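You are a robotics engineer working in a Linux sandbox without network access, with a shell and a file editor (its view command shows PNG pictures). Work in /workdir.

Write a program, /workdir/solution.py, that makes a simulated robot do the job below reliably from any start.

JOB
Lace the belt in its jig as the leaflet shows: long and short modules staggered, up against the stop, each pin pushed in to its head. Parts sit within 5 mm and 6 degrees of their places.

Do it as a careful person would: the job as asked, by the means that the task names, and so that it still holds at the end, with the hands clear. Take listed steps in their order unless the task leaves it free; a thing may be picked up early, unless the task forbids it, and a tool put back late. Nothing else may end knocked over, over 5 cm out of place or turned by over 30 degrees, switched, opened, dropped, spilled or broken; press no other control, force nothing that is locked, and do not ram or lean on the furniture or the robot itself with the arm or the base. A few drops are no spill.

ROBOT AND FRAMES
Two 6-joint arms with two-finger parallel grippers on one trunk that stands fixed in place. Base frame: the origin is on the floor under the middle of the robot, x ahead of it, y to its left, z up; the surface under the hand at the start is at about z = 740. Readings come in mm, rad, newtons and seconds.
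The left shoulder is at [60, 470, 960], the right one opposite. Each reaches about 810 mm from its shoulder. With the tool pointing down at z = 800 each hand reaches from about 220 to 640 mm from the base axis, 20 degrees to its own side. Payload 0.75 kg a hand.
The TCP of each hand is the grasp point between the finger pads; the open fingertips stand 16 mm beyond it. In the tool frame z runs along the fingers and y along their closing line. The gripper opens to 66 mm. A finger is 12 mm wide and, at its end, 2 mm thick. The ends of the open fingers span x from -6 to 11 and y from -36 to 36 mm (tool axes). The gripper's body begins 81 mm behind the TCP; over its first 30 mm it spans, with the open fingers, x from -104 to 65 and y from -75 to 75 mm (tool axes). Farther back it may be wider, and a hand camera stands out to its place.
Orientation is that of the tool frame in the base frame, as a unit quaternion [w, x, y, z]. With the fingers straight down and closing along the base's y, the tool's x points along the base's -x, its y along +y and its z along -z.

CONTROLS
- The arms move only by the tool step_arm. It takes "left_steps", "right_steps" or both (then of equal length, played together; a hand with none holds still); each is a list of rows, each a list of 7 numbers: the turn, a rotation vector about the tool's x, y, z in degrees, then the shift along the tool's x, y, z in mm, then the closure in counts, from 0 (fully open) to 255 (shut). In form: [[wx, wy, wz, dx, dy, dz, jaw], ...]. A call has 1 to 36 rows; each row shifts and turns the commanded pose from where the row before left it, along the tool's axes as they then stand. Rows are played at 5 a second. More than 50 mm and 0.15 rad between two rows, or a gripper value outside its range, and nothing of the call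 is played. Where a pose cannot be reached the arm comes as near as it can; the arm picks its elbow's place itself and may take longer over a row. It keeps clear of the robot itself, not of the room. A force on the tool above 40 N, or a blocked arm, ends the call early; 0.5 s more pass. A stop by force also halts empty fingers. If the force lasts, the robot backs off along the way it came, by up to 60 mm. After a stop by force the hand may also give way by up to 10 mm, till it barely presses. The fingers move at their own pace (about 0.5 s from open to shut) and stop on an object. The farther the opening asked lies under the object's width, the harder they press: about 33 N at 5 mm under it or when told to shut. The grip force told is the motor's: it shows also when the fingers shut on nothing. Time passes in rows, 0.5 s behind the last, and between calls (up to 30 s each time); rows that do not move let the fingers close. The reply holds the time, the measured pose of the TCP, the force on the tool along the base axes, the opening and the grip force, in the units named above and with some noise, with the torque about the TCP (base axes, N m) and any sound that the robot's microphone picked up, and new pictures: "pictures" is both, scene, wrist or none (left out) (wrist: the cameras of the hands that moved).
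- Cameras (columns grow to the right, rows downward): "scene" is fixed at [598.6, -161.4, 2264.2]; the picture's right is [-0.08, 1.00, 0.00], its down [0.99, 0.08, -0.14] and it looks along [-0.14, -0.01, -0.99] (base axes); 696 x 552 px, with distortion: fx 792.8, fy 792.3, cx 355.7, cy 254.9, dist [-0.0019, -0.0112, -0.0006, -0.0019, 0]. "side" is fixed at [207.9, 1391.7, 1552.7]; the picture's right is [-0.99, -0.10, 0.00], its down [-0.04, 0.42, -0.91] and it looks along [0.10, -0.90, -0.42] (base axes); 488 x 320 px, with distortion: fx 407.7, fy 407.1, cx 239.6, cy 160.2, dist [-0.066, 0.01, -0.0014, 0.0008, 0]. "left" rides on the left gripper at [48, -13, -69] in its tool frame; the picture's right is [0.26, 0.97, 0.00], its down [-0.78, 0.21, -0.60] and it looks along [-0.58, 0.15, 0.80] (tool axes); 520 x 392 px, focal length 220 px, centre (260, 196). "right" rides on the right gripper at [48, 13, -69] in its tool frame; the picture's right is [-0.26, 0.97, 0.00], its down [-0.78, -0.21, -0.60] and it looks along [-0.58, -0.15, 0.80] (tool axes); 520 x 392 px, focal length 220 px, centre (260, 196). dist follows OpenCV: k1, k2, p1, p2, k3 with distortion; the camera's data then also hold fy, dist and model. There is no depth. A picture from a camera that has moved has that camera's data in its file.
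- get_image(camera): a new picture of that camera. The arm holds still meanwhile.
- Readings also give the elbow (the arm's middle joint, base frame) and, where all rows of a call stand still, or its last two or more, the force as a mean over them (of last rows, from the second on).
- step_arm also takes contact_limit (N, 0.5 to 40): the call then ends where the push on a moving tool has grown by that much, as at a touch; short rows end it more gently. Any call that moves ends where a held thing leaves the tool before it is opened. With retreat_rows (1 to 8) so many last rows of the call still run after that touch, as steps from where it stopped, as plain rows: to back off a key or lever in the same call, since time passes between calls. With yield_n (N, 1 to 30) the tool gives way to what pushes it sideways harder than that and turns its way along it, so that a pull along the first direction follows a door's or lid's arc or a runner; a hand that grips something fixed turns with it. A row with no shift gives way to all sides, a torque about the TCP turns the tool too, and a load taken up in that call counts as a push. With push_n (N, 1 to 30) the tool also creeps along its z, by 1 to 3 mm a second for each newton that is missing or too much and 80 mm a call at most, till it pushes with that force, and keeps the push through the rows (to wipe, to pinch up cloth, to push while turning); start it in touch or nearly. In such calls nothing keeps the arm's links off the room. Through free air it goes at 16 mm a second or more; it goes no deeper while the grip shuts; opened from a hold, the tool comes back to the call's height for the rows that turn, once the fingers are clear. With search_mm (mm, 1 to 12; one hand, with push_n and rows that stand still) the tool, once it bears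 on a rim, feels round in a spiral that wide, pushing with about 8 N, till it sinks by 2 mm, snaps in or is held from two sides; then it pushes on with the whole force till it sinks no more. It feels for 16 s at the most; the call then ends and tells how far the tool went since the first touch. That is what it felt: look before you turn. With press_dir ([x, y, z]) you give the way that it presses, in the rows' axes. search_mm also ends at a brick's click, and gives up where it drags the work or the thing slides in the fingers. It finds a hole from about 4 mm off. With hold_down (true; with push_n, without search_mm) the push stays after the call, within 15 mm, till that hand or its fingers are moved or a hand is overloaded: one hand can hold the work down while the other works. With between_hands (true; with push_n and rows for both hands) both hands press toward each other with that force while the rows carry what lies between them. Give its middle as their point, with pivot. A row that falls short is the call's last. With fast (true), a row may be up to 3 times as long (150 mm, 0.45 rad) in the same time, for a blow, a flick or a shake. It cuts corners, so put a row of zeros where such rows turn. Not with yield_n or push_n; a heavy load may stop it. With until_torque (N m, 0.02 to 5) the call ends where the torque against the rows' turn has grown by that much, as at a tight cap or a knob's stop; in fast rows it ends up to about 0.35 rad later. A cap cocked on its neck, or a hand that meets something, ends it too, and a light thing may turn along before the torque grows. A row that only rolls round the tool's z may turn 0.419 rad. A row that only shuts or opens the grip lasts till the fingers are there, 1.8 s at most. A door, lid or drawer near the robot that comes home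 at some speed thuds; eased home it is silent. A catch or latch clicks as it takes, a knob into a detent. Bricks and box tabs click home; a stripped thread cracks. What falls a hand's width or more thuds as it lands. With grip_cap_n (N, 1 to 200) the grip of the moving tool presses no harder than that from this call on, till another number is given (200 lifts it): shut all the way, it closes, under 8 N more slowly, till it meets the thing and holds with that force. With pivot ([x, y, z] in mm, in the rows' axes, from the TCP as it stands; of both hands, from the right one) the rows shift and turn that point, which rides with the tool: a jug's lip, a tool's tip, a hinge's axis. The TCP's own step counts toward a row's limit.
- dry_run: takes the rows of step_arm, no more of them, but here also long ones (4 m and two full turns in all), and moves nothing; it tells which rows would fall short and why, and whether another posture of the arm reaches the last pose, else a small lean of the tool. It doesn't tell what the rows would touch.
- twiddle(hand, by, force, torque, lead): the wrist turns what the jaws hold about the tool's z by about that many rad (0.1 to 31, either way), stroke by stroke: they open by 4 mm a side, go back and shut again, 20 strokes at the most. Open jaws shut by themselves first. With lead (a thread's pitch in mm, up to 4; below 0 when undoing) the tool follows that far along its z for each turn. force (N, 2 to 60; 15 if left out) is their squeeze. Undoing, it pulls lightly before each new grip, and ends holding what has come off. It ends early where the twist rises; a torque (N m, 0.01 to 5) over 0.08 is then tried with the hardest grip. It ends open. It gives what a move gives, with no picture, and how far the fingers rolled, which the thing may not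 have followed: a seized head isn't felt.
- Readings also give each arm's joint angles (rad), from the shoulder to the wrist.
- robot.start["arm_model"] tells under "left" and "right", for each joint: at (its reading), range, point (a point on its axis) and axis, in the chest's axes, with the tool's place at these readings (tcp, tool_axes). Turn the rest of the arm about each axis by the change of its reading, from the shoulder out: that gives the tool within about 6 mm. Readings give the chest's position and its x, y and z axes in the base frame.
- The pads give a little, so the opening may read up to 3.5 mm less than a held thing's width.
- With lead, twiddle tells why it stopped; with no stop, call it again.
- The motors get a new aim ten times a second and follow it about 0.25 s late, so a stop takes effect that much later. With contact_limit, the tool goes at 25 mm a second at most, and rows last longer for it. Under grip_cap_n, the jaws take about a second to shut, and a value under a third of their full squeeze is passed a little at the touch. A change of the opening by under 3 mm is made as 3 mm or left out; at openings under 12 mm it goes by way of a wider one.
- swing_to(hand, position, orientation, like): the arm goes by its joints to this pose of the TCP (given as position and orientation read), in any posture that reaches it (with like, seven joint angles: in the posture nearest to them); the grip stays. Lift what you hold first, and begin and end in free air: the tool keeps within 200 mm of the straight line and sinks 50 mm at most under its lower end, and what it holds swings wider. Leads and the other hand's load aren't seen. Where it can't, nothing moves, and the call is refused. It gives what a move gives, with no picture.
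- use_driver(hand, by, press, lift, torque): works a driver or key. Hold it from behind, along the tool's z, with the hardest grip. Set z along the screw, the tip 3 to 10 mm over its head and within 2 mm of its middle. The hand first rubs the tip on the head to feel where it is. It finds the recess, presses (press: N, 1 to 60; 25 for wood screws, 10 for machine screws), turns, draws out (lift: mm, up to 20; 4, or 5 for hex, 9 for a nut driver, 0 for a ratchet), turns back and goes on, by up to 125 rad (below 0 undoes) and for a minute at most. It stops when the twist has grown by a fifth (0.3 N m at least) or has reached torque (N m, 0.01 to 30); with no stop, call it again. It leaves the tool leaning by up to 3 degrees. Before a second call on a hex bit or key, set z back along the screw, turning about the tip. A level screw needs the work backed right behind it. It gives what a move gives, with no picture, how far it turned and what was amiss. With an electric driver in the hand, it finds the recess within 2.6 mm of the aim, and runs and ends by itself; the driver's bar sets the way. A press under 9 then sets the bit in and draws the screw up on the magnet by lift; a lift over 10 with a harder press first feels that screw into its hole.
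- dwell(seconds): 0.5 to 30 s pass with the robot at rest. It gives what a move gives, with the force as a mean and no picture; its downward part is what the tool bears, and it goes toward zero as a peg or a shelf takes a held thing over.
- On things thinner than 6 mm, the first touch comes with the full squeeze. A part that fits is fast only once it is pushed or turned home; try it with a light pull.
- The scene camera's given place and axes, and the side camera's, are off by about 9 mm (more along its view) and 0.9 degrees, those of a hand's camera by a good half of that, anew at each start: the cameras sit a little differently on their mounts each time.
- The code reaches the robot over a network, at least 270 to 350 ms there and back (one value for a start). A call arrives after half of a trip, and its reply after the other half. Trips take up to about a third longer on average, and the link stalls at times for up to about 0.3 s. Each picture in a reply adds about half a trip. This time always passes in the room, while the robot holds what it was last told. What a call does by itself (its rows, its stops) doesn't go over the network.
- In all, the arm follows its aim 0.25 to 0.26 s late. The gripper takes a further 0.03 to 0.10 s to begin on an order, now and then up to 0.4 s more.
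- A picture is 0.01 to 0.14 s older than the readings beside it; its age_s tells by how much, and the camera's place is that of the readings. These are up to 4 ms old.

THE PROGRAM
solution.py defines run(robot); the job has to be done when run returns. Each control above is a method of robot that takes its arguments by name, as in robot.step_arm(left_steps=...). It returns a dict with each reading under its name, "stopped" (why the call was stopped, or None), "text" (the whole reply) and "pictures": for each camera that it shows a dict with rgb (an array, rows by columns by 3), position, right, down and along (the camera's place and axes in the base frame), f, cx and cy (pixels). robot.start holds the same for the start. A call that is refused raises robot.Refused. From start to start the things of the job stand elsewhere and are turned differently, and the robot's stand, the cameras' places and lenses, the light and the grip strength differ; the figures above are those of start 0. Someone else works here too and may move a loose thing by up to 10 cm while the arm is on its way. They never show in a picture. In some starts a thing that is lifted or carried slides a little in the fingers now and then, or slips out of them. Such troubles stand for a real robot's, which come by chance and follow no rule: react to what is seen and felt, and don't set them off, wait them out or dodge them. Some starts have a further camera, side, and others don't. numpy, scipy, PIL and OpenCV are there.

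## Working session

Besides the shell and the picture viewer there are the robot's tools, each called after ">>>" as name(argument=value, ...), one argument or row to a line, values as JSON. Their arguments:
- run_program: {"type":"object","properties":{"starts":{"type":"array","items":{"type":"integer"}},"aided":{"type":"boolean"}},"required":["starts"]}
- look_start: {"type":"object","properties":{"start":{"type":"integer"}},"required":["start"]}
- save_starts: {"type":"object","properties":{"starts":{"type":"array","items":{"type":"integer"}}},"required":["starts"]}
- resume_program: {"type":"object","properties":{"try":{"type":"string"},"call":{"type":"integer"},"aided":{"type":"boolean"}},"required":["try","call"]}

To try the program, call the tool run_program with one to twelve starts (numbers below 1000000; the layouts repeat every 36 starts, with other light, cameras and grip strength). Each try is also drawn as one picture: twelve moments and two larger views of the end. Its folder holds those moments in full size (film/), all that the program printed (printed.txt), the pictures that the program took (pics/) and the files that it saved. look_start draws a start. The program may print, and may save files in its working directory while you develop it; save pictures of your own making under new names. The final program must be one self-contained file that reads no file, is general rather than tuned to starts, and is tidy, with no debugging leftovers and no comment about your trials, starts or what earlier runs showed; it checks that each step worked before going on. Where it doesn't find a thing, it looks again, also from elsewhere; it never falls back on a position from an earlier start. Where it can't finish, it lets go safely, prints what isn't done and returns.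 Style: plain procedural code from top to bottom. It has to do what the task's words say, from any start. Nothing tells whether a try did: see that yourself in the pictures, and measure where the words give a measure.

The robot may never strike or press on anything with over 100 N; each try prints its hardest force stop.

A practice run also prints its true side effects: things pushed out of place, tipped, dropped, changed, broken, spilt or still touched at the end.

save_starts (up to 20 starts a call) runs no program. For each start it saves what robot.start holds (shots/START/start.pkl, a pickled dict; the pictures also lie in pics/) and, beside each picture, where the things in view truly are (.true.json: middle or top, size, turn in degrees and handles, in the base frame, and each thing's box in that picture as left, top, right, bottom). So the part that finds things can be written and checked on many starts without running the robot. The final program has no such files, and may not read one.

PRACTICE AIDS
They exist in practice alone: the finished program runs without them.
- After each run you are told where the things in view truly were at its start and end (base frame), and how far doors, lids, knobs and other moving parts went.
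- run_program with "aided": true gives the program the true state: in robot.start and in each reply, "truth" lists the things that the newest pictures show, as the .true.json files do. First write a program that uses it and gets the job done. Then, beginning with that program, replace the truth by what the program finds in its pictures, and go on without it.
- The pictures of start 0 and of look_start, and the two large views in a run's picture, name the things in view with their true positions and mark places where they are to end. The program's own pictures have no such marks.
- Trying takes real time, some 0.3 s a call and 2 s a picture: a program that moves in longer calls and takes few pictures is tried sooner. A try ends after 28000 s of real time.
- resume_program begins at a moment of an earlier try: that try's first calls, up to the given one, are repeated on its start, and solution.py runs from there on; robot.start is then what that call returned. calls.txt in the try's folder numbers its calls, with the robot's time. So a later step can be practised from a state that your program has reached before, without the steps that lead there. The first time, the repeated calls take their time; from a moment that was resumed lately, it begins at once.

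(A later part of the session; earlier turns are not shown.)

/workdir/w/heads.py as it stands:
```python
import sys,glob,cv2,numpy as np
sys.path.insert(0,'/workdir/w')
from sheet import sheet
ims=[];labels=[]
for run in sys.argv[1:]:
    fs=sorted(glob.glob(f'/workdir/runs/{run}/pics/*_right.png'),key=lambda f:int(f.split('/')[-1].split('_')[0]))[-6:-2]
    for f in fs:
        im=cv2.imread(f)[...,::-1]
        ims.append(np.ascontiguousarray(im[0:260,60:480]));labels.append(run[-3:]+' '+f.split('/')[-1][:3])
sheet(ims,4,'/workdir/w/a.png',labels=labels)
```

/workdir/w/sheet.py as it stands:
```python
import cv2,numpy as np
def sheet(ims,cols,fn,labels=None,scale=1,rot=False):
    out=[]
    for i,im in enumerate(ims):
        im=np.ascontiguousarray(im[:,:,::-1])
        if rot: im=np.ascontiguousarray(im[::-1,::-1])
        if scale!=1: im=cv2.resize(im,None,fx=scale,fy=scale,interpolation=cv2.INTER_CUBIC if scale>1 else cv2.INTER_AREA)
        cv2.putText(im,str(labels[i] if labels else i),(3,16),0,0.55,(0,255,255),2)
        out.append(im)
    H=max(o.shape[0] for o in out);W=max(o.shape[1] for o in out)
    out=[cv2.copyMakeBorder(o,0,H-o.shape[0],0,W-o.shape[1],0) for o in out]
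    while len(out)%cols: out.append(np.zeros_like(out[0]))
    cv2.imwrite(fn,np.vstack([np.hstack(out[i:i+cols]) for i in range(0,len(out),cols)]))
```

View /workdir/runs/064_start324/film.png

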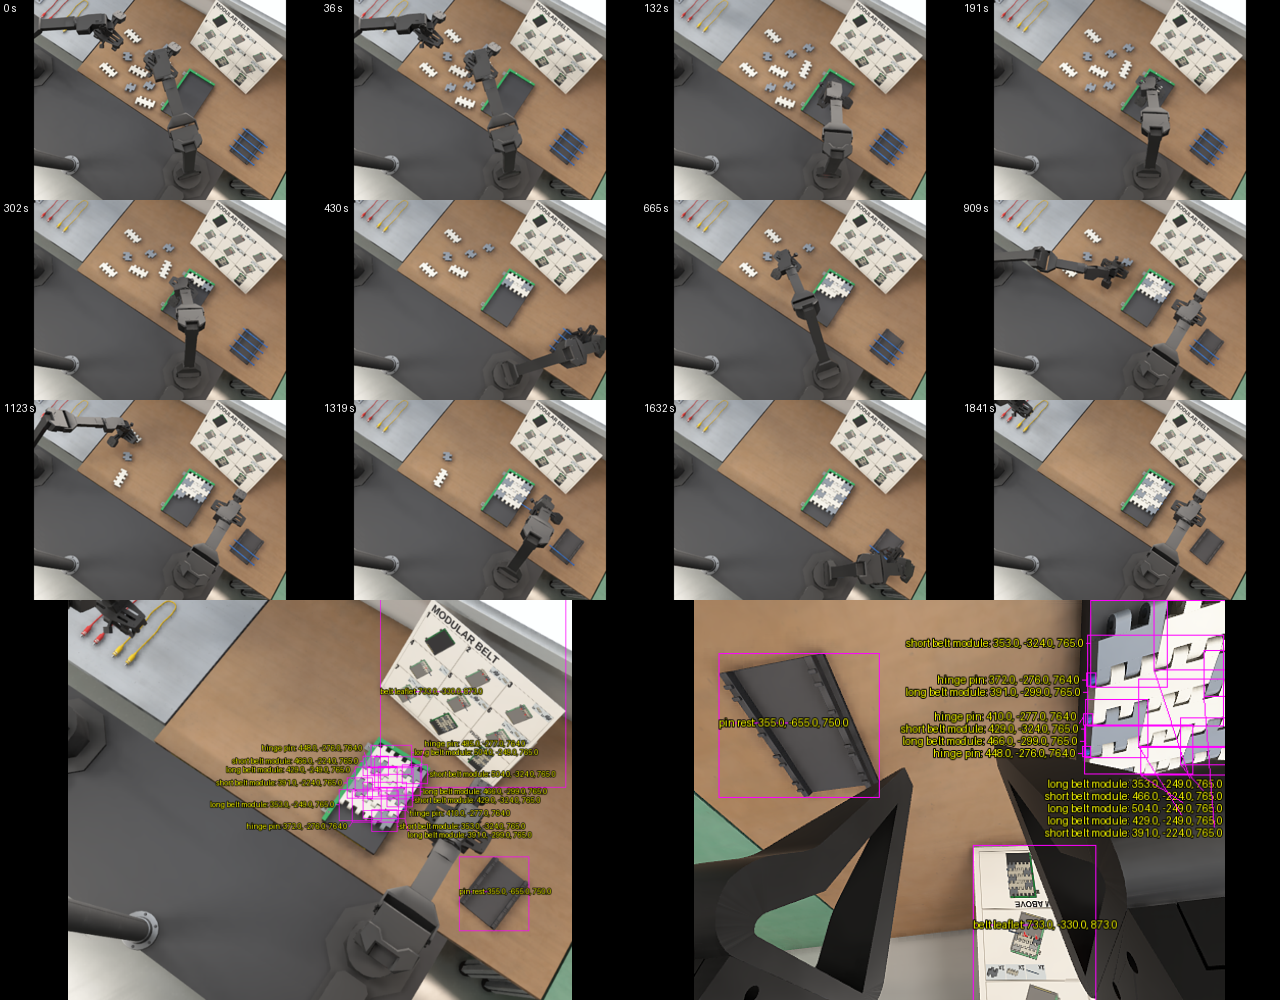

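>>> run_program(
  starts=[336,337,338,339,340,341,342,343,344,345,346,347],
)

```text
start 336: the program ran to its end; ended at 1550 s after 699 calls; force stops 0; side effects: none; picture: runs/065_start336/film.png
truly, at the start (base frame, mm): long belt module middle [243.0, 122.0, 747.0], turned -90.0 degrees; short belt module middle [258.0, 3.0, 747.0], turned -79.0 degrees; long belt module middle [283.0, -96.0, 747.0], turned -88.0 degrees; short belt module middle [361.0, 218.0, 747.0], turned 105.0 degrees; hinge pin middle [378.0, -550.0, 759.0], turned -61.0 degrees; long belt module middle [363.0, 21.0, 747.0], turned -98.0 degrees; short belt module middle [374.0, -139.0, 747.0], turned -140.0 degrees; hinge pin middle [411.0, -532.0, 759.0], turned -61.0 degrees; long belt module middle [458.0, 128.0, 747.0], turned 108.0 degrees; short belt module middle [456.0, 22.0, 747.0], turned -84.0 degrees; hinge pin middle [444.0, -513.0, 759.0], turned -61.0 degrees; long belt module middle [469.0, -88.0, 747.0], turned -89.0 degrees; short belt module middle [597.0, -111.0, 747.0], turned 113.0 degrees; hinge pin middle [477.0, -495.0, 759.0], turned -61.0 degrees; pin rest middle [426.0, -520.0, 750.0], turned -61.0 degrees
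truly, at the end (base frame, mm): long belt module middle [391.0, -299.0, 765.0], turned 90.0 degrees; short belt module middle [466.0, -224.0, 765.0], turned 90.0 degrees; long belt module middle [504.0, -249.0, 765.0], turned 90.0 degrees; short belt module middle [353.0, -324.0, 765.0], turned 91.0 degrees; hinge pin middle [373.0, -276.0, 764.0], turned -90.0 degrees; long belt module middle [429.0, -250.0, 765.0], turned -90.0 degrees; short belt module middle [504.0, -324.0, 765.0], turned -90.0 degrees; hinge pin middle [410.0, -276.0, 764.0], turned -90.0 degrees; long belt module middle [354.0, -249.0, 765.0], turned 90.0 degrees; short belt module middle [429.0, -324.0, 765.0], turned -90.0 degrees; hinge pin middle [448.0, -277.0, 764.0], turned -90.0 degrees; long belt module middle [467.0, -299.0, 765.0], turned -90.0 degrees; short belt module middle [391.0, -224.0, 765.0], turned 90.0 degrees; hinge pin middle [485.0, -277.0, 764.0], turned -90.0 degrees; pin rest middle [427.0, -519.0, 750.0], turned -61.0 degrees; belt leaflet middle [770.0, -338.0, 873.0], turned -87.0 degrees
Mishap: the right arm was stopped (stopped in row 5 (right hand): the held thing left the tool; the commanded pose is now the measured one).
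Mishap: the right arm was stopped (stopped in row 6 (right hand): the held thing left the tool; the commanded pose is now the measured one).
The belt is laced and up against the stop.

start 337: the program ran to its end; ended at 1851 s after 786 calls; force stops 0; side effects: none; picture: runs/065_start337/film.png
truly, at the start (base frame, mm): long belt module middle [293.0, 224.0, 747.0], turned -104.0 degrees; short belt module middle [258.0, 71.0, 747.0], turned -92.0 degrees; long belt module middle [251.0, -39.0, 747.0], turned -75.0 degrees; short belt module middle [408.0, 197.0, 747.0], turned -10.0 degrees; hinge pin middle [385.0, -573.0, 759.0], turned -50.0 degrees; long belt module middle [363.0, 81.0, 747.0], turned -95.0 degrees; short belt module middle [444.0, -72.0, 747.0], turned -116.0 degrees; hinge pin middle [414.0, -549.0, 759.0], turned -50.0 degrees; long belt module middle [515.0, 250.0, 747.0], turned -141.0 degrees; short belt module middle [456.0, 30.0, 747.0], turned 150.0 degrees; hinge pin middle [443.0, -525.0, 759.0], turned -50.0 degrees; long belt module middle [600.0, -47.0, 747.0], turned 159.0 degrees; short belt module middle [601.0, 107.0, 747.0], turned -105.0 degrees; hinge pin middle [473.0, -501.0, 759.0], turned -50.0 degrees
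truly, at the end (base frame, mm): long belt module middle [392.0, -249.0, 765.0], turned 90.0 degrees; short belt module middle [429.0, -274.0, 765.0], turned 90.0 degrees; long belt module middle [504.0, -199.0, 765.0], turned 90.0 degrees; short belt module middle [392.0, -174.0, 765.0], turned -90.0 degrees; hinge pin middle [372.0, -226.0, 764.0], turned -90.0 degrees; long belt module middle [467.0, -249.0, 765.0], turned -90.0 degrees; short belt module middle [504.0, -274.0, 765.0], turned 90.0 degrees; hinge pin middle [411.0, -226.0, 764.0], turned -90.0 degrees; long belt module middle [354.0, -199.0, 765.0], turned 90.0 degrees; short belt module middle [467.0, -174.0, 765.0], turned 90.0 degrees; hinge pin middle [448.0, -226.0, 764.0], turned -90.0 degrees; long belt module middle [429.0, -199.0, 765.0], turned 90.0 degrees; short belt module middle [354.0, -274.0, 765.0], turned -89.0 degrees; hinge pin middle [485.0, -226.0, 764.0], turned -90.0 degrees; pin rest middle [426.0, -535.0, 750.0], turned -50.0 degrees; belt leaflet middle [764.0, -318.0, 873.0], turned -90.0 degrees
The belt is laced and up against the stop.

start 338: the program ran to its end; ended at 1664 s after 696 calls; force stops 0; side effects: none; picture: runs/065_start338/film.png
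truly, at the start (base frame, mm): long belt module middle [348.0, 152.0, 747.0], turned -80.0 degrees; short belt module middle [327.0, 24.0, 747.0], turned 158.0 degrees; long belt module middle [322.0, -134.0, 747.0], turned -102.0 degrees; short belt module middle [511.0, 136.0, 747.0], turned -102.0 degrees; hinge pin middle [343.0, -571.0, 759.0], turned -114.0 degrees; long belt module middle [431.0, 14.0, 747.0], turned -76.0 degrees; short belt module middle [436.0, -118.0, 747.0], turned 76.0 degrees; hinge pin middle [378.0, -586.0, 759.0], turned -114.0 degrees; long belt module middle [648.0, 61.0, 747.0], turned 29.0 degrees; short belt module middle [540.0, 56.0, 747.0], turned -96.0 degrees; hinge pin middle [413.0, -602.0, 759.0], turned -114.0 degrees; long belt module middle [522.0, -88.0, 747.0], turned -94.0 degrees; short belt module middle [614.0, -93.0, 747.0], turned -32.0 degrees; hinge pin middle [448.0, -617.0, 759.0], turned -114.0 degrees
truly, at the end (base frame, mm): long belt module middle [441.0, -299.0, 765.0], turned -90.0 degrees; short belt module middle [516.0, -224.0, 765.0], turned 90.0 degrees; long belt module middle [554.0, -249.0, 765.0], turned 90.0 degrees; short belt module middle [403.0, -324.0, 765.0], turned -89.0 degrees; hinge pin middle [422.0, -276.0, 764.0], turned -89.0 degrees; long belt module middle [479.0, -249.0, 765.0], turned -90.0 degrees; short belt module middle [554.0, -324.0, 765.0], turned -90.0 degrees; hinge pin middle [460.0, -277.0, 764.0], turned -90.0 degrees; long belt module middle [403.0, -249.0, 765.0], turned -90.0 degrees; short belt module middle [441.0, -224.0, 765.0], turned -90.0 degrees; hinge pin middle [498.0, -277.0, 764.0], turned -90.0 degrees; long belt module middle [516.0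, -299.0, 765.0], turned -90.0 degrees; short belt module middle [479.0, -324.0, 765.0], turned -90.0 degrees; hinge pin middle [535.0, -276.0, 764.0], turned -90.0 degrees; pin rest middle [398.0, -592.0, 750.0], turned -114.0 degrees
Mishap: the left arm was stopped (stopped in row 13 (left hand): the held thing left the tool; the commanded pose is now the measured one).
The belt is laced and up against the stop.

start 339: the program ran to its end; ended at 1911 s after 785 calls; force stops 0; side effects: none; picture: runs/065_start339/film.png
truly, at the start (base frame, mm): long belt module middle [307.0, 261.0, 747.0], turned -83.0 degrees; short belt module middle [293.0, 139.0, 747.0], turned -99.0 degrees; long belt module middle [274.0, -4.0, 747.0], turned -82.0 degrees; short belt module middle [405.0, 285.0, 747.0], turned -99.0 degrees; hinge pin middle [342.0, -530.0, 759.0], turned -97.0 degrees; long belt module middle [381.0, 129.0, 747.0], turned -91.0 degrees; short belt module middle [456.0, -26.0, 747.0], turned -174.0 degrees; hinge pin middle [380.0, -535.0, 759.0], turned -97.0 degrees; long belt module middle [540.0, 250.0, 747.0], turned -166.0 degrees; short belt module middle [459.0, 144.0, 747.0], turned -65.0 degrees; hinge pin middle [418.0, -540.0, 759.0], turned -97.0 degrees; long belt module middle [578.0, 21.0, 747.0], turned 75.0 degrees; short belt module middle [578.0, 159.0, 747.0], turned -146.0 degrees; hinge pin middle [455.0, -545.0, 759.0], turned -97.0 degrees
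truly, at the end (base frame, mm): long belt module middle [391.0, -199.0, 765.0], turned -90.0 degrees; short belt module middle [466.0, -124.0, 765.0], turned 90.0 degrees; long belt module middle [504.0, -149.0, 765.0], turned 90.0 degrees; short belt module middle [353.0, -224.0, 765.0], turned -89.0 degrees; hinge pin middle [372.0, -176.0, 764.0], turned -90.0 degrees; long belt module middle [466.0, -199.0, 765.0], turned -90.0 degrees; short belt module middle [504.0, -224.0, 765.0], turned 90.0 degrees; hinge pin middle [410.0, -177.0, 764.0], turned -90.0 degrees; long belt module middle [353.0, -149.0, 765.0], turned 90.0 degrees; short belt module middle [429.0, -224.0, 765.0], turned -90.0 degrees; hinge pin middle [448.0, -176.0, 764.0], turned -90.0 degrees; long belt module middle [429.0, -149.0, 765.0], turned 90.0 degrees; short belt module middle [391.0, -124.0, 765.0], turned 90.0 degrees; hinge pin middle [485.0, -176.0, 764.0], turned -90.0 degrees; pin rest middle [398.0, -534.0, 750.0], turned -97.0 degrees; belt leaflet middle [734.0, -290.0, 873.0], turned -88.0 degrees
The belt is laced and up against the stop.

start 340: the program ran to its end; ended at 1613 s after 686 calls; force stops 0; side effects: none; picture: runs/065_start340/film.png
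truly, at the start (base frame, mm): long belt module middle [280.0, 147.0, 747.0], turned -92.0 degrees; short belt module middle [265.0, 30.0, 747.0], turned -81.0 degrees; long belt module middle [261.0, -78.0, 747.0], turned -87.0 degrees; short belt module middle [358.0, 140.0, 747.0], turned -100.0 degrees; hinge pin middle [412.0, -629.0, 759.0], turned -103.0 degrees; long belt module middle [371.0, 33.0, 747.0], turned -100.0 degrees; short belt module middle [373.0, -123.0, 747.0], turned 150.0 degrees; hinge pin middle [449.0, -638.0, 759.0], turned -103.0 degrees; long belt module middle [478.0, 155.0, 747.0], turned 1.0 degrees; short belt module middle [498.0, 54.0, 747.0], turned -64.0 degrees; hinge pin middle [486.0, -647.0, 759.0], turned -103.0 degrees; long belt module middle [480.0, -96.0, 747.0], turned 102.0 degrees; short belt module middle [621.0, 69.0, 747.0], turned 27.0 degrees; hinge pin middle [523.0, -655.0, 759.0], turned -103.0 degrees; belt leaflet middle [662.0, -268.0, 873.0], turned -92.0 degrees
truly, at the end (base frame, mm): long belt module middle [391.0, -299.0, 765.0], turned 90.0 degrees; short belt module middle [467.0, -224.0, 765.0], turned 90.0 degrees; long belt module middle [504.0, -249.0, 765.0], turned 90.0 degrees; short belt module middle [429.0, -324.0, 765.0], turned -90.0 degrees; hinge pin middle [410.0, -276.0, 764.0], turned -90.0 degrees; long belt module middle [429.0, -249.0, 765.0], turned -90.0 degrees; short belt module middle [504.0, -324.0, 765.0], turned -90.0 degrees; hinge pin middle [448.0, -277.0, 764.0], turned -90.0 degrees; long belt module middle [353.0, -249.0, 765.0], turned -89.0 degrees; short belt module middle [391.0, -224.0, 765.0], turned -90.0 degrees; hinge pin middle [485.0, -276.0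, 764.0], turned -90.0 degrees; long belt module middle [467.0, -299.0, 765.0], turned 90.0 degrees; short belt module middle [353.0, -324.0, 765.0], turned 91.0 degrees; hinge pin middle [372.0, -276.0, 764.0], turned -90.0 degrees; pin rest middle [468.0, -639.0, 750.0], turned -103.0 degrees; belt leaflet middle [662.0, -268.0, 873.0], turned -92.0 degrees
The belt is laced and up against the stop.

start 341: the program ran to its end; ended at 1581 s after 676 calls; force stops 0; side effects: none; picture: runs/065_start341/film.png
truly, at the start (base frame, mm): long belt module middle [346.0, 143.0, 747.0], turned -112.0 degrees; short belt module middle [288.0, 44.0, 747.0], turned 83.0 degrees; long belt module middle [256.0, -89.0, 747.0], turned -105.0 degrees; short belt module middle [507.0, 239.0, 747.0], turned 168.0 degrees; hinge pin middle [410.0, -668.0, 759.0], turned -67.0 degrees; long belt module middle [384.0, 2.0, 747.0], turned -91.0 degrees; short belt module middle [375.0, -113.0, 747.0], turned -79.0 degrees; hinge pin middle [445.0, -654.0, 759.0], turned -67.0 degrees; long belt module middle [505.0, 110.0, 747.0], turned -86.0 degrees; short belt module middle [457.0, 15.0, 747.0], turned -86.0 degrees; hinge pin middle [480.0, -639.0, 759.0], turned -67.0 degrees; long belt module middle [479.0, -87.0, 747.0], turned 88.0 degrees; short belt module middle [607.0, -109.0, 747.0], turned 19.0 degrees; hinge pin middle [515.0, -625.0, 759.0], turned -67.0 degrees
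truly, at the end (base frame, mm): long belt module middle [391.0, -299.0, 765.0], turned -90.0 degrees; short belt module middle [467.0, -224.0, 765.0], turned -90.0 degrees; long belt module middle [504.0, -249.0, 765.0], turned 90.0 degrees; short belt module middle [353.0, -324.0, 765.0], turned 92.0 degrees; hinge pin middle [372.0, -276.0, 764.0], turned -90.0 degrees; long belt module middle [429.0, -249.0, 765.0], turned -90.0 degrees; short belt module middle [504.0, -324.0, 765.0], turned 90.0 degrees; hinge pin middle [410.0, -276.0, 764.0], turned -90.0 degrees; long belt module middle [353.0, -249.0, 765.0], turned -90.0 degrees; short belt module middle [429.0, -324.0, 765.0], turned -90.0 degrees; hinge pin middle [448.0, -276.0, 764.0], turned -90.0 degrees; long belt module middle [467.0, -299.0, 765.0], turned 90.0 degrees; short belt module middle [391.0, -224.0, 765.0], turned -90.0 degrees; hinge pin middle [485.0, -277.0, 764.0], turned -90.0 degrees; pin rest middle [460.0, -644.0, 750.0], turned -68.0 degrees; belt leaflet middle [766.0, -366.0, 873.0], turned -87.0 degrees
The belt is laced and up against the stop.

start 342: the program ran to its end; ended at 1889 s after 783 calls; force stops 0; side effects: none; picture: runs/065_start342/film.png
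truly, at the start (base frame, mm): long belt module middle [303.0, 255.0, 747.0], turned -88.0 degrees; short belt module middle [254.0, 135.0, 747.0], turned -88.0 degrees; long belt module middle [297.0, 4.0, 747.0], turned -93.0 degrees; short belt module middle [440.0, 284.0, 747.0], turned 131.0 degrees; hinge pin middle [274.0, -507.0, 759.0], turned -85.0 degrees; long belt module middle [370.0, 136.0, 747.0], turned -83.0 degrees; short belt module middle [463.0, -21.0, 747.0], turned -90.0 degrees; hinge pin middle [311.0, -504.0, 759.0], turned -85.0 degrees; long belt module middle [579.0, 237.0, 747.0], turned -177.0 degrees; short belt module middle [471.0, 86.0, 747.0], turned -114.0 degrees; hinge pin middle [349.0, -501.0, 759.0], turned -85.0 degrees; long belt module middle [574.0, -2.0, 747.0], turned 65.0 degrees; short belt module middle [575.0, 152.0, 747.0], turned -48.0 degrees; hinge pin middle [387.0, -498.0, 759.0], turned -85.0 degrees
truly, at the end (base frame, mm): long belt module middle [391.0, -199.0, 765.0], turned -89.0 degrees; short belt module middle [466.0, -124.0, 765.0], turned -90.0 degrees; long belt module middle [504.0, -149.0, 765.0], turned 90.0 degrees; short belt module middle [353.0, -224.0, 765.0], turned 92.0 degrees; hinge pin middle [371.0, -176.0, 764.0], turned -89.0 degrees; long belt module middle [467.0, -199.0, 765.0], turned -90.0 degrees; short belt module middle [504.0, -224.0, 765.0], turned -90.0 degrees; hinge pin middle [410.0, -176.0, 764.0], turned -90.0 degrees; long belt module middle [352.0, -149.0, 765.0], turned 90.0 degrees; short belt module middle [429.0, -224.0, 765.0], turned -90.0 degrees; hinge pin middle [448.0, -176.0, 764.0], turned -90.0 degrees; long belt module middle [429.0, -149.0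, 765.0], turned -90.0 degrees; short belt module middle [390.0, -124.0, 765.0], turned -90.0 degrees; hinge pin middle [485.0, -177.0, 764.0], turned -90.0 degrees; pin rest middle [333.0, -499.0, 750.0], turned -86.0 degrees
Mishap: short 3 is not where it was.
The belt is laced and up against the stop.

start 343: the program ran to its end; ended at 1915 s after 814 calls; force stops 0; side effects: none; picture: runs/065_start343/film.png
truly, at the start (base frame, mm): long belt module middle [279.0, 216.0, 747.0], turned -104.0 degrees; short belt module middle [241.0, 94.0, 747.0], turned -86.0 degrees; long belt module middle [249.0, -11.0, 747.0], turned -96.0 degrees; short belt module middle [362.0, 228.0, 747.0], turned -93.0 degrees; hinge pin middle [369.0, -532.0, 759.0], turned -123.0 degrees; long belt module middle [370.0, 122.0, 747.0], turned 95.0 degrees; short belt module middle [413.0, -21.0, 747.0], turned -78.0 degrees; hinge pin middle [401.0, -552.0, 759.0], turned -123.0 degrees; long belt module middle [464.0, 194.0, 747.0], turned -116.0 degrees; short belt module middle [666.0, 129.0, 747.0], turned -59.0 degrees; hinge pin middle [433.0, -573.0, 759.0], turned -123.0 degrees; long belt module middle [512.0, 5.0, 747.0], turned -94.0 degrees; short belt module middle [605.0, 47.0, 747.0], turned 107.0 degrees; hinge pin middle [465.0, -594.0, 759.0], turned -123.0 degrees
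truly, at the end (base frame, mm): long belt module middle [391.0, -199.0, 765.0], turned 90.0 degrees; short belt module middle [466.0, -124.0, 765.0], turned 90.0 degrees; long belt module middle [504.0, -149.0, 765.0], turned 90.0 degrees; short belt module middle [429.0, -224.0, 765.0], turned -90.0 degrees; hinge pin middle [410.0, -176.0, 764.0], turned -90.0 degrees; long belt module middle [466.0, -199.0, 765.0], turned 90.0 degrees; short belt module middle [504.0, -224.0, 765.0], turned -90.0 degrees; hinge pin middle [448.0, -177.0, 764.0], turned -90.0 degrees; long belt module middle [354.0, -149.0, 765.0], turned -90.0 degrees; short belt module middle [354.0, -224.0, 765.0], turned -89.0 degrees; hinge pin middle [485.0, -177.0, 764.0], turned -90.0 degrees; long belt module middle [429.0, -149.0, 765.0], turned -90.0 degrees; short belt module middle [391.0, -124.0, 765.0], turned 90.0 degrees; hinge pin middle [373.0, -176.0, 764.0], turned -90.0 degrees; pin rest middle [419.0, -561.0, 750.0], turned -123.0 degrees; belt leaflet middle [737.0, -260.0, 873.0], turned -79.0 degrees
Mishap: long 3 lies otherwise than expected.
Mishap: short 3 lies otherwise than expected.
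Mishap: long 4 lies otherwise than expected.
Mishap: short 5 lies otherwise than expected.
The belt is laced and up against the stop.

start 344: the program ran to its end; ended at 1637 s after 705 calls; force stops 0; side effects: none; picture: runs/065_start344/film.png
truly, at the start (base frame, mm): long belt module middle [299.0, 59.0, 747.0], turned -97.0 degrees; short belt module middle [335.0, -35.0, 747.0], turned -88.0 degrees; long belt module middle [295.0, -132.0, 747.0], turned -84.0 degrees; short belt module middle [416.0, 132.0, 747.0], turned 113.0 degrees; hinge pin middle [315.0, -549.0, 759.0], turned -96.0 degrees; long belt module middle [406.0, -18.0, 747.0], turned -91.0 degrees; short belt module middle [409.0, -164.0, 747.0], turned 55.0 degrees; hinge pin middle [353.0, -553.0, 759.0], turned -96.0 degrees; long belt module middle [508.0, 99.0, 747.0], turned -84.0 degrees; short belt module middle [622.0, -123.0, 747.0], turned -71.0 degrees; hinge pin middle [390.0, -557.0, 759.0], turned -96.0 degrees; long belt module middle [516.0, -149.0, 747.0], turned 67.0 degrees; short belt module middle [498.0, -24.0, 747.0], turned -110.0 degrees; hinge pin middle [428.0, -560.0, 759.0], turned -96.0 degrees
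truly, at the end (base frame, mm): long belt module middle [442.0, -349.0, 765.0], turned 90.0 degrees; short belt module middle [517.0, -274.0, 765.0], turned 90.0 degrees; long belt module middle [554.0, -299.0, 765.0], turned 90.0 degrees; short belt module middle [404.0, -374.0, 765.0], turned 91.0 degrees; hinge pin middle [423.0, -326.0, 764.0], turned -90.0 degrees; long belt module middle [479.0, -299.0, 765.0], turned -90.0 degrees; short belt module middle [554.0, -374.0, 765.0], turned -90.0 degrees; hinge pin middle [461.0, -326.0, 764.0], turned -90.0 degrees; long belt module middle [404.0, -299.0, 765.0], turned -90.0 degrees; short belt module middle [442.0, -274.0, 765.0], turned -90.0 degrees; hinge pin middle [498.0, -326.0, 764.0], turned -90.0 degrees; long belt module middle [517.0, -349.0, 765.0], turned 90.0 degrees; short belt module middle [479.0, -374.0, 765.0], turned -90.0 degrees; hinge pin middle [535.0, -326.0, 764.0], turned -90.0 degrees; pin rest middle [372.0, -552.0, 750.0], turned -96.0 degrees; belt leaflet middle [731.0, -388.0, 873.0], turned -91.0 degrees
The belt is laced and up against the stop.

start 345: the program ran to its end; ended at 1694 s after 723 calls; force stops 0; side effects: none; picture: runs/065_start345/film.png
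truly, at the start (base frame, mm): long belt module middle [322.0, 126.0, 747.0], turned -174.0 degrees; short belt module middle [325.0, 24.0, 747.0], turned -58.0 degrees; long belt module middle [314.0, -89.0, 747.0], turned -98.0 degrees; short belt module middle [414.0, 237.0, 747.0], turned -92.0 degrees; hinge pin middle [378.0, -548.0, 759.0], turned -76.0 degrees; long belt module middle [421.0, -25.0, 747.0], turned -98.0 degrees; short belt module middle [427.0, -131.0, 747.0], turned -43.0 degrees; hinge pin middle [415.0, -539.0, 759.0], turned -76.0 degrees; long belt module middle [459.0, 113.0, 747.0], turned 164.0 degrees; short belt module middle [512.0, 15.0, 747.0], turned -90.0 degrees; hinge pin middle [452.0, -529.0, 759.0], turned -76.0 degrees; long belt module middle [523.0, -88.0, 747.0], turned -83.0 degrees; short belt module middle [607.0, -68.0, 747.0], turned 15.0 degrees; hinge pin middle [489.0, -520.0, 759.0], turned -76.0 degrees; pin rest middle [432.0, -531.0, 750.0], turned -76.0 degrees; belt leaflet middle [805.0, -322.0, 873.0], turned -96.0 degrees
truly, at the end (base frame, mm): long belt module middle [441.0, -299.0, 765.0], turned 91.0 degrees; short belt module middle [516.0, -224.0, 765.0], turned -90.0 degrees; long belt module middle [554.0, -249.0, 765.0], turned 90.0 degrees; short belt module middle [402.0, -324.0, 765.0], turned -88.0 degrees; hinge pin middle [421.0, -276.0, 764.0], turned -89.0 degrees; long belt module middle [517.0, -299.0, 765.0], turned -90.0 degrees; short belt module middle [554.0, -324.0, 765.0], turned 90.0 degrees; hinge pin middle [460.0, -276.0, 764.0], turned -90.0 degrees; long belt module middle [402.0, -249.0, 765.0], turned 90.0 degrees; short belt module middle [479.0, -324.0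, 765.0], turned -90.0 degrees; hinge pin middle [498.0, -277.0, 764.0], turned -90.0 degrees; long belt module middle [479.0, -249.0, 765.0], turned -90.0 degrees; short belt module middle [440.0, -224.0, 765.0], turned -90.0 degrees; hinge pin middle [535.0, -276.0, 764.0], turned -90.0 degrees; pin rest middle [432.0, -531.0, 750.0], turned -76.0 degrees
The belt is laced and up against the stop.

start 346: the program ran to its end; ended at 1795 s after 760 calls; force stops 0; side effects: none; picture: runs/065_start346/film.png
truly, at the start (base frame, mm): long belt module middle [306.0, 176.0, 747.0], turned -90.0 degrees; short belt module middle [311.0, 74.0, 747.0], turned -101.0 degrees; long belt module middle [315.0, -41.0, 747.0], turned -88.0 degrees; short belt module middle [457.0, 252.0, 747.0], turned 160.0 degrees; hinge pin middle [532.0, -587.0, 759.0], turned -68.0 degrees; long belt module middle [423.0, 68.0, 747.0], turned -92.0 degrees; short belt module middle [430.0, -70.0, 747.0], turned 179.0 degrees; hinge pin middle [567.0, -573.0, 759.0], turned -68.0 degrees; long belt module middle [588.0, 280.0, 747.0], turned -12.0 degrees; short belt module middle [522.0, 105.0, 747.0], turned -80.0 degrees; hinge pin middle [603.0, -559.0, 759.0], turned -68.0 degrees; long belt module middle [521.0, -35.0, 747.0], turned 58.0 degrees; short belt module middle [626.0, 114.0, 747.0], turned 63.0 degrees; hinge pin middle [638.0, -544.0, 759.0], turned -68.0 degrees; pin rest middle [583.0, -563.0, 750.0], turned -68.0 degrees
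truly, at the end (base frame, mm): long belt module middle [441.0, -249.0, 765.0], turned -90.0 degrees; short belt module middle [516.0, -174.0, 765.0], turned 90.0 degrees; long belt module middle [554.0, -199.0, 765.0], turned 90.0 degrees; short belt module middle [404.0, -274.0, 765.0], turned 91.0 degrees; hinge pin middle [498.0, -227.0, 764.0], turned -90.0 degrees; long belt module middle [479.0, -199.0, 765.0], turned -90.0 degrees; short belt module middle [554.0, -274.0, 765.0], turned -90.0 degrees; hinge pin middle [535.0, -226.0, 764.0], turned -90.0 degrees; long belt module middle [403.0, -199.0, 765.0], turned -90.0 degrees; short belt module middle [479.0, -274.0, 765.0], turned -90.0 degrees; hinge pin middle [460.0, -227.0, 764.0], turned -90.0 degrees; long belt module middle [516.0, -249.0, 765.0], turned -90.0 degrees; short belt module middle [441.0, -174.0, 765.0], turned 90.0 degrees; hinge pin middle [422.0, -226.0, 764.0], turned -89.0 degrees; pin rest middle [581.0, -563.0, 750.0], turned -68.0 degrees
The belt is laced and up against the stop.

start 347: the program ran to its end; ended at 1597 s after 691 calls; force stops 0; side effects: none; picture: runs/065_start347/film.png
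truly, at the start (base frame, mm): long belt module middle [255.0, 103.0, 747.0], turned -90.0 degrees; short belt module middle [261.0, -41.0, 747.0], turned -99.0 degrees; long belt module middle [261.0, -141.0, 747.0], turned -75.0 degrees; short belt module middle [352.0, 156.0, 747.0], turned -20.0 degrees; hinge pin middle [289.0, -584.0, 759.0], turned -93.0 degrees; long belt module middle [378.0, -36.0, 747.0], turned 73.0 degrees; short belt module middle [367.0, -181.0, 747.0], turned -118.0 degrees; hinge pin middle [327.0, -586.0, 759.0], turned -93.0 degrees; long belt module middle [522.0, 157.0, 747.0], turned -37.0 degrees; short belt module middle [465.0, -35.0, 747.0], turned -93.0 degrees; hinge pin middle [365.0, -588.0, 759.0], turned -93.0 degrees; long belt module middle [488.0, -131.0, 747.0], turned -139.0 degrees; short belt module middle [596.0, -72.0, 747.0], turned 91.0 degrees; hinge pin middle [403.0, -590.0, 759.0], turned -93.0 degrees; belt leaflet middle [675.0, -391.0, 873.0], turned -95.0 degrees
truly, at the end (base frame, mm): long belt module middle [391.0, -349.0, 765.0], turned 91.0 degrees; short belt module middle [467.0, -274.0, 765.0], turned 90.0 degrees; long belt module middle [504.0, -299.0, 765.0], turned 90.0 degrees; short belt module middle [353.0, -374.0, 765.0], turned -88.0 degrees; hinge pin middle [372.0, -326.0, 764.0], turned -89.0 degrees; long belt module middle [467.0, -349.0, 765.0], turned -90.0 degrees; short belt module middle [504.0, -374.0, 765.0], turned 90.0 degrees; hinge pin middle [410.0, -326.0, 764.0], turned -90.0 degrees; long belt module middle [352.0, -299.0, 765.0], turned -89.0 degrees; short belt module middle [429.0, -374.0, 765.0], turned -90.0 degrees; hinge pin middle [448.0, -326.0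, 764.0], turned -90.0 degrees; long belt module middle [429.0, -299.0, 765.0], turned 90.0 degrees; short belt module middle [390.0, -274.0, 765.0], turned 91.0 degrees; hinge pin middle [485.0, -326.0, 764.0], turned -90.0 degrees; pin rest middle [349.0, -584.0, 750.0], turned -93.0 degrees; belt leaflet middle [675.0, -391.0, 873.0], turned -95.0 degrees
Mishap: long 4 lies otherwise than expected.
The belt is laced and up against the stop.
```

```bash
cd /workdir && python w/heads.py 064_start334 065_start336 065_start343 065_start347 && cmp solution.py runs/065_start347/solution.py && cmp solution.py runs/063_start312/solution.py && echo same && awk 'length>120' solution.py | wc -l && grep -n -i "open(\|pickle\|truth\|DEV\b\|imwrite\|trial\|debug" solution.py; python -m pyflakes solution.py 2>&1 | head -3; grep -c "left the tool" runs/06[345]_start*/printed.txt | grep -v ":0"; grep -l "otherwise than\|not where it was" runs/06[345]_start*/printed.txt | wc -l; grep -L "belt is laced" runs/06[345]_start*/printed.txt
```

```text
same
0
python3.13: No module named pyflakes
runs/063_start316/printed.txt:1
runs/063_start317/printed.txt:1
runs/064_start324/printed.txt:2
runs/064_start325/printed.txt:1
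runs/064_start333/printed.txt:2
runs/065_start336/printed.txt:2
runs/065_start338/printed.txt:1
13
```

View /workdir/w/a.png

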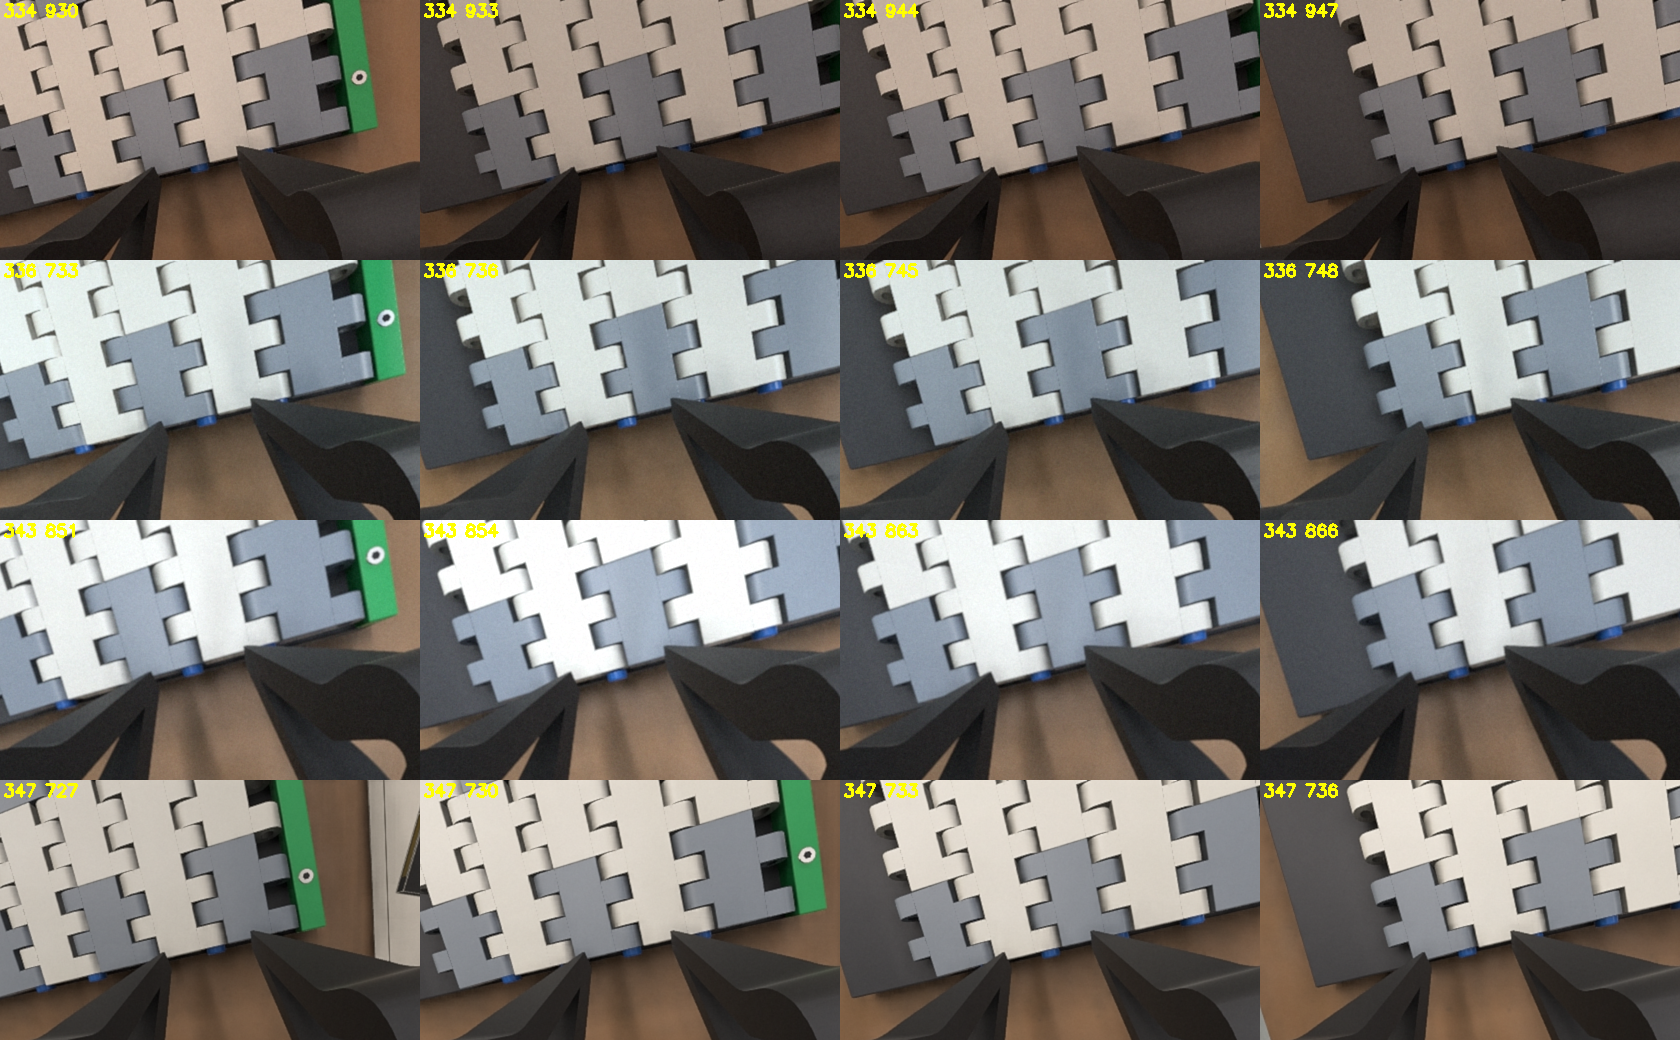

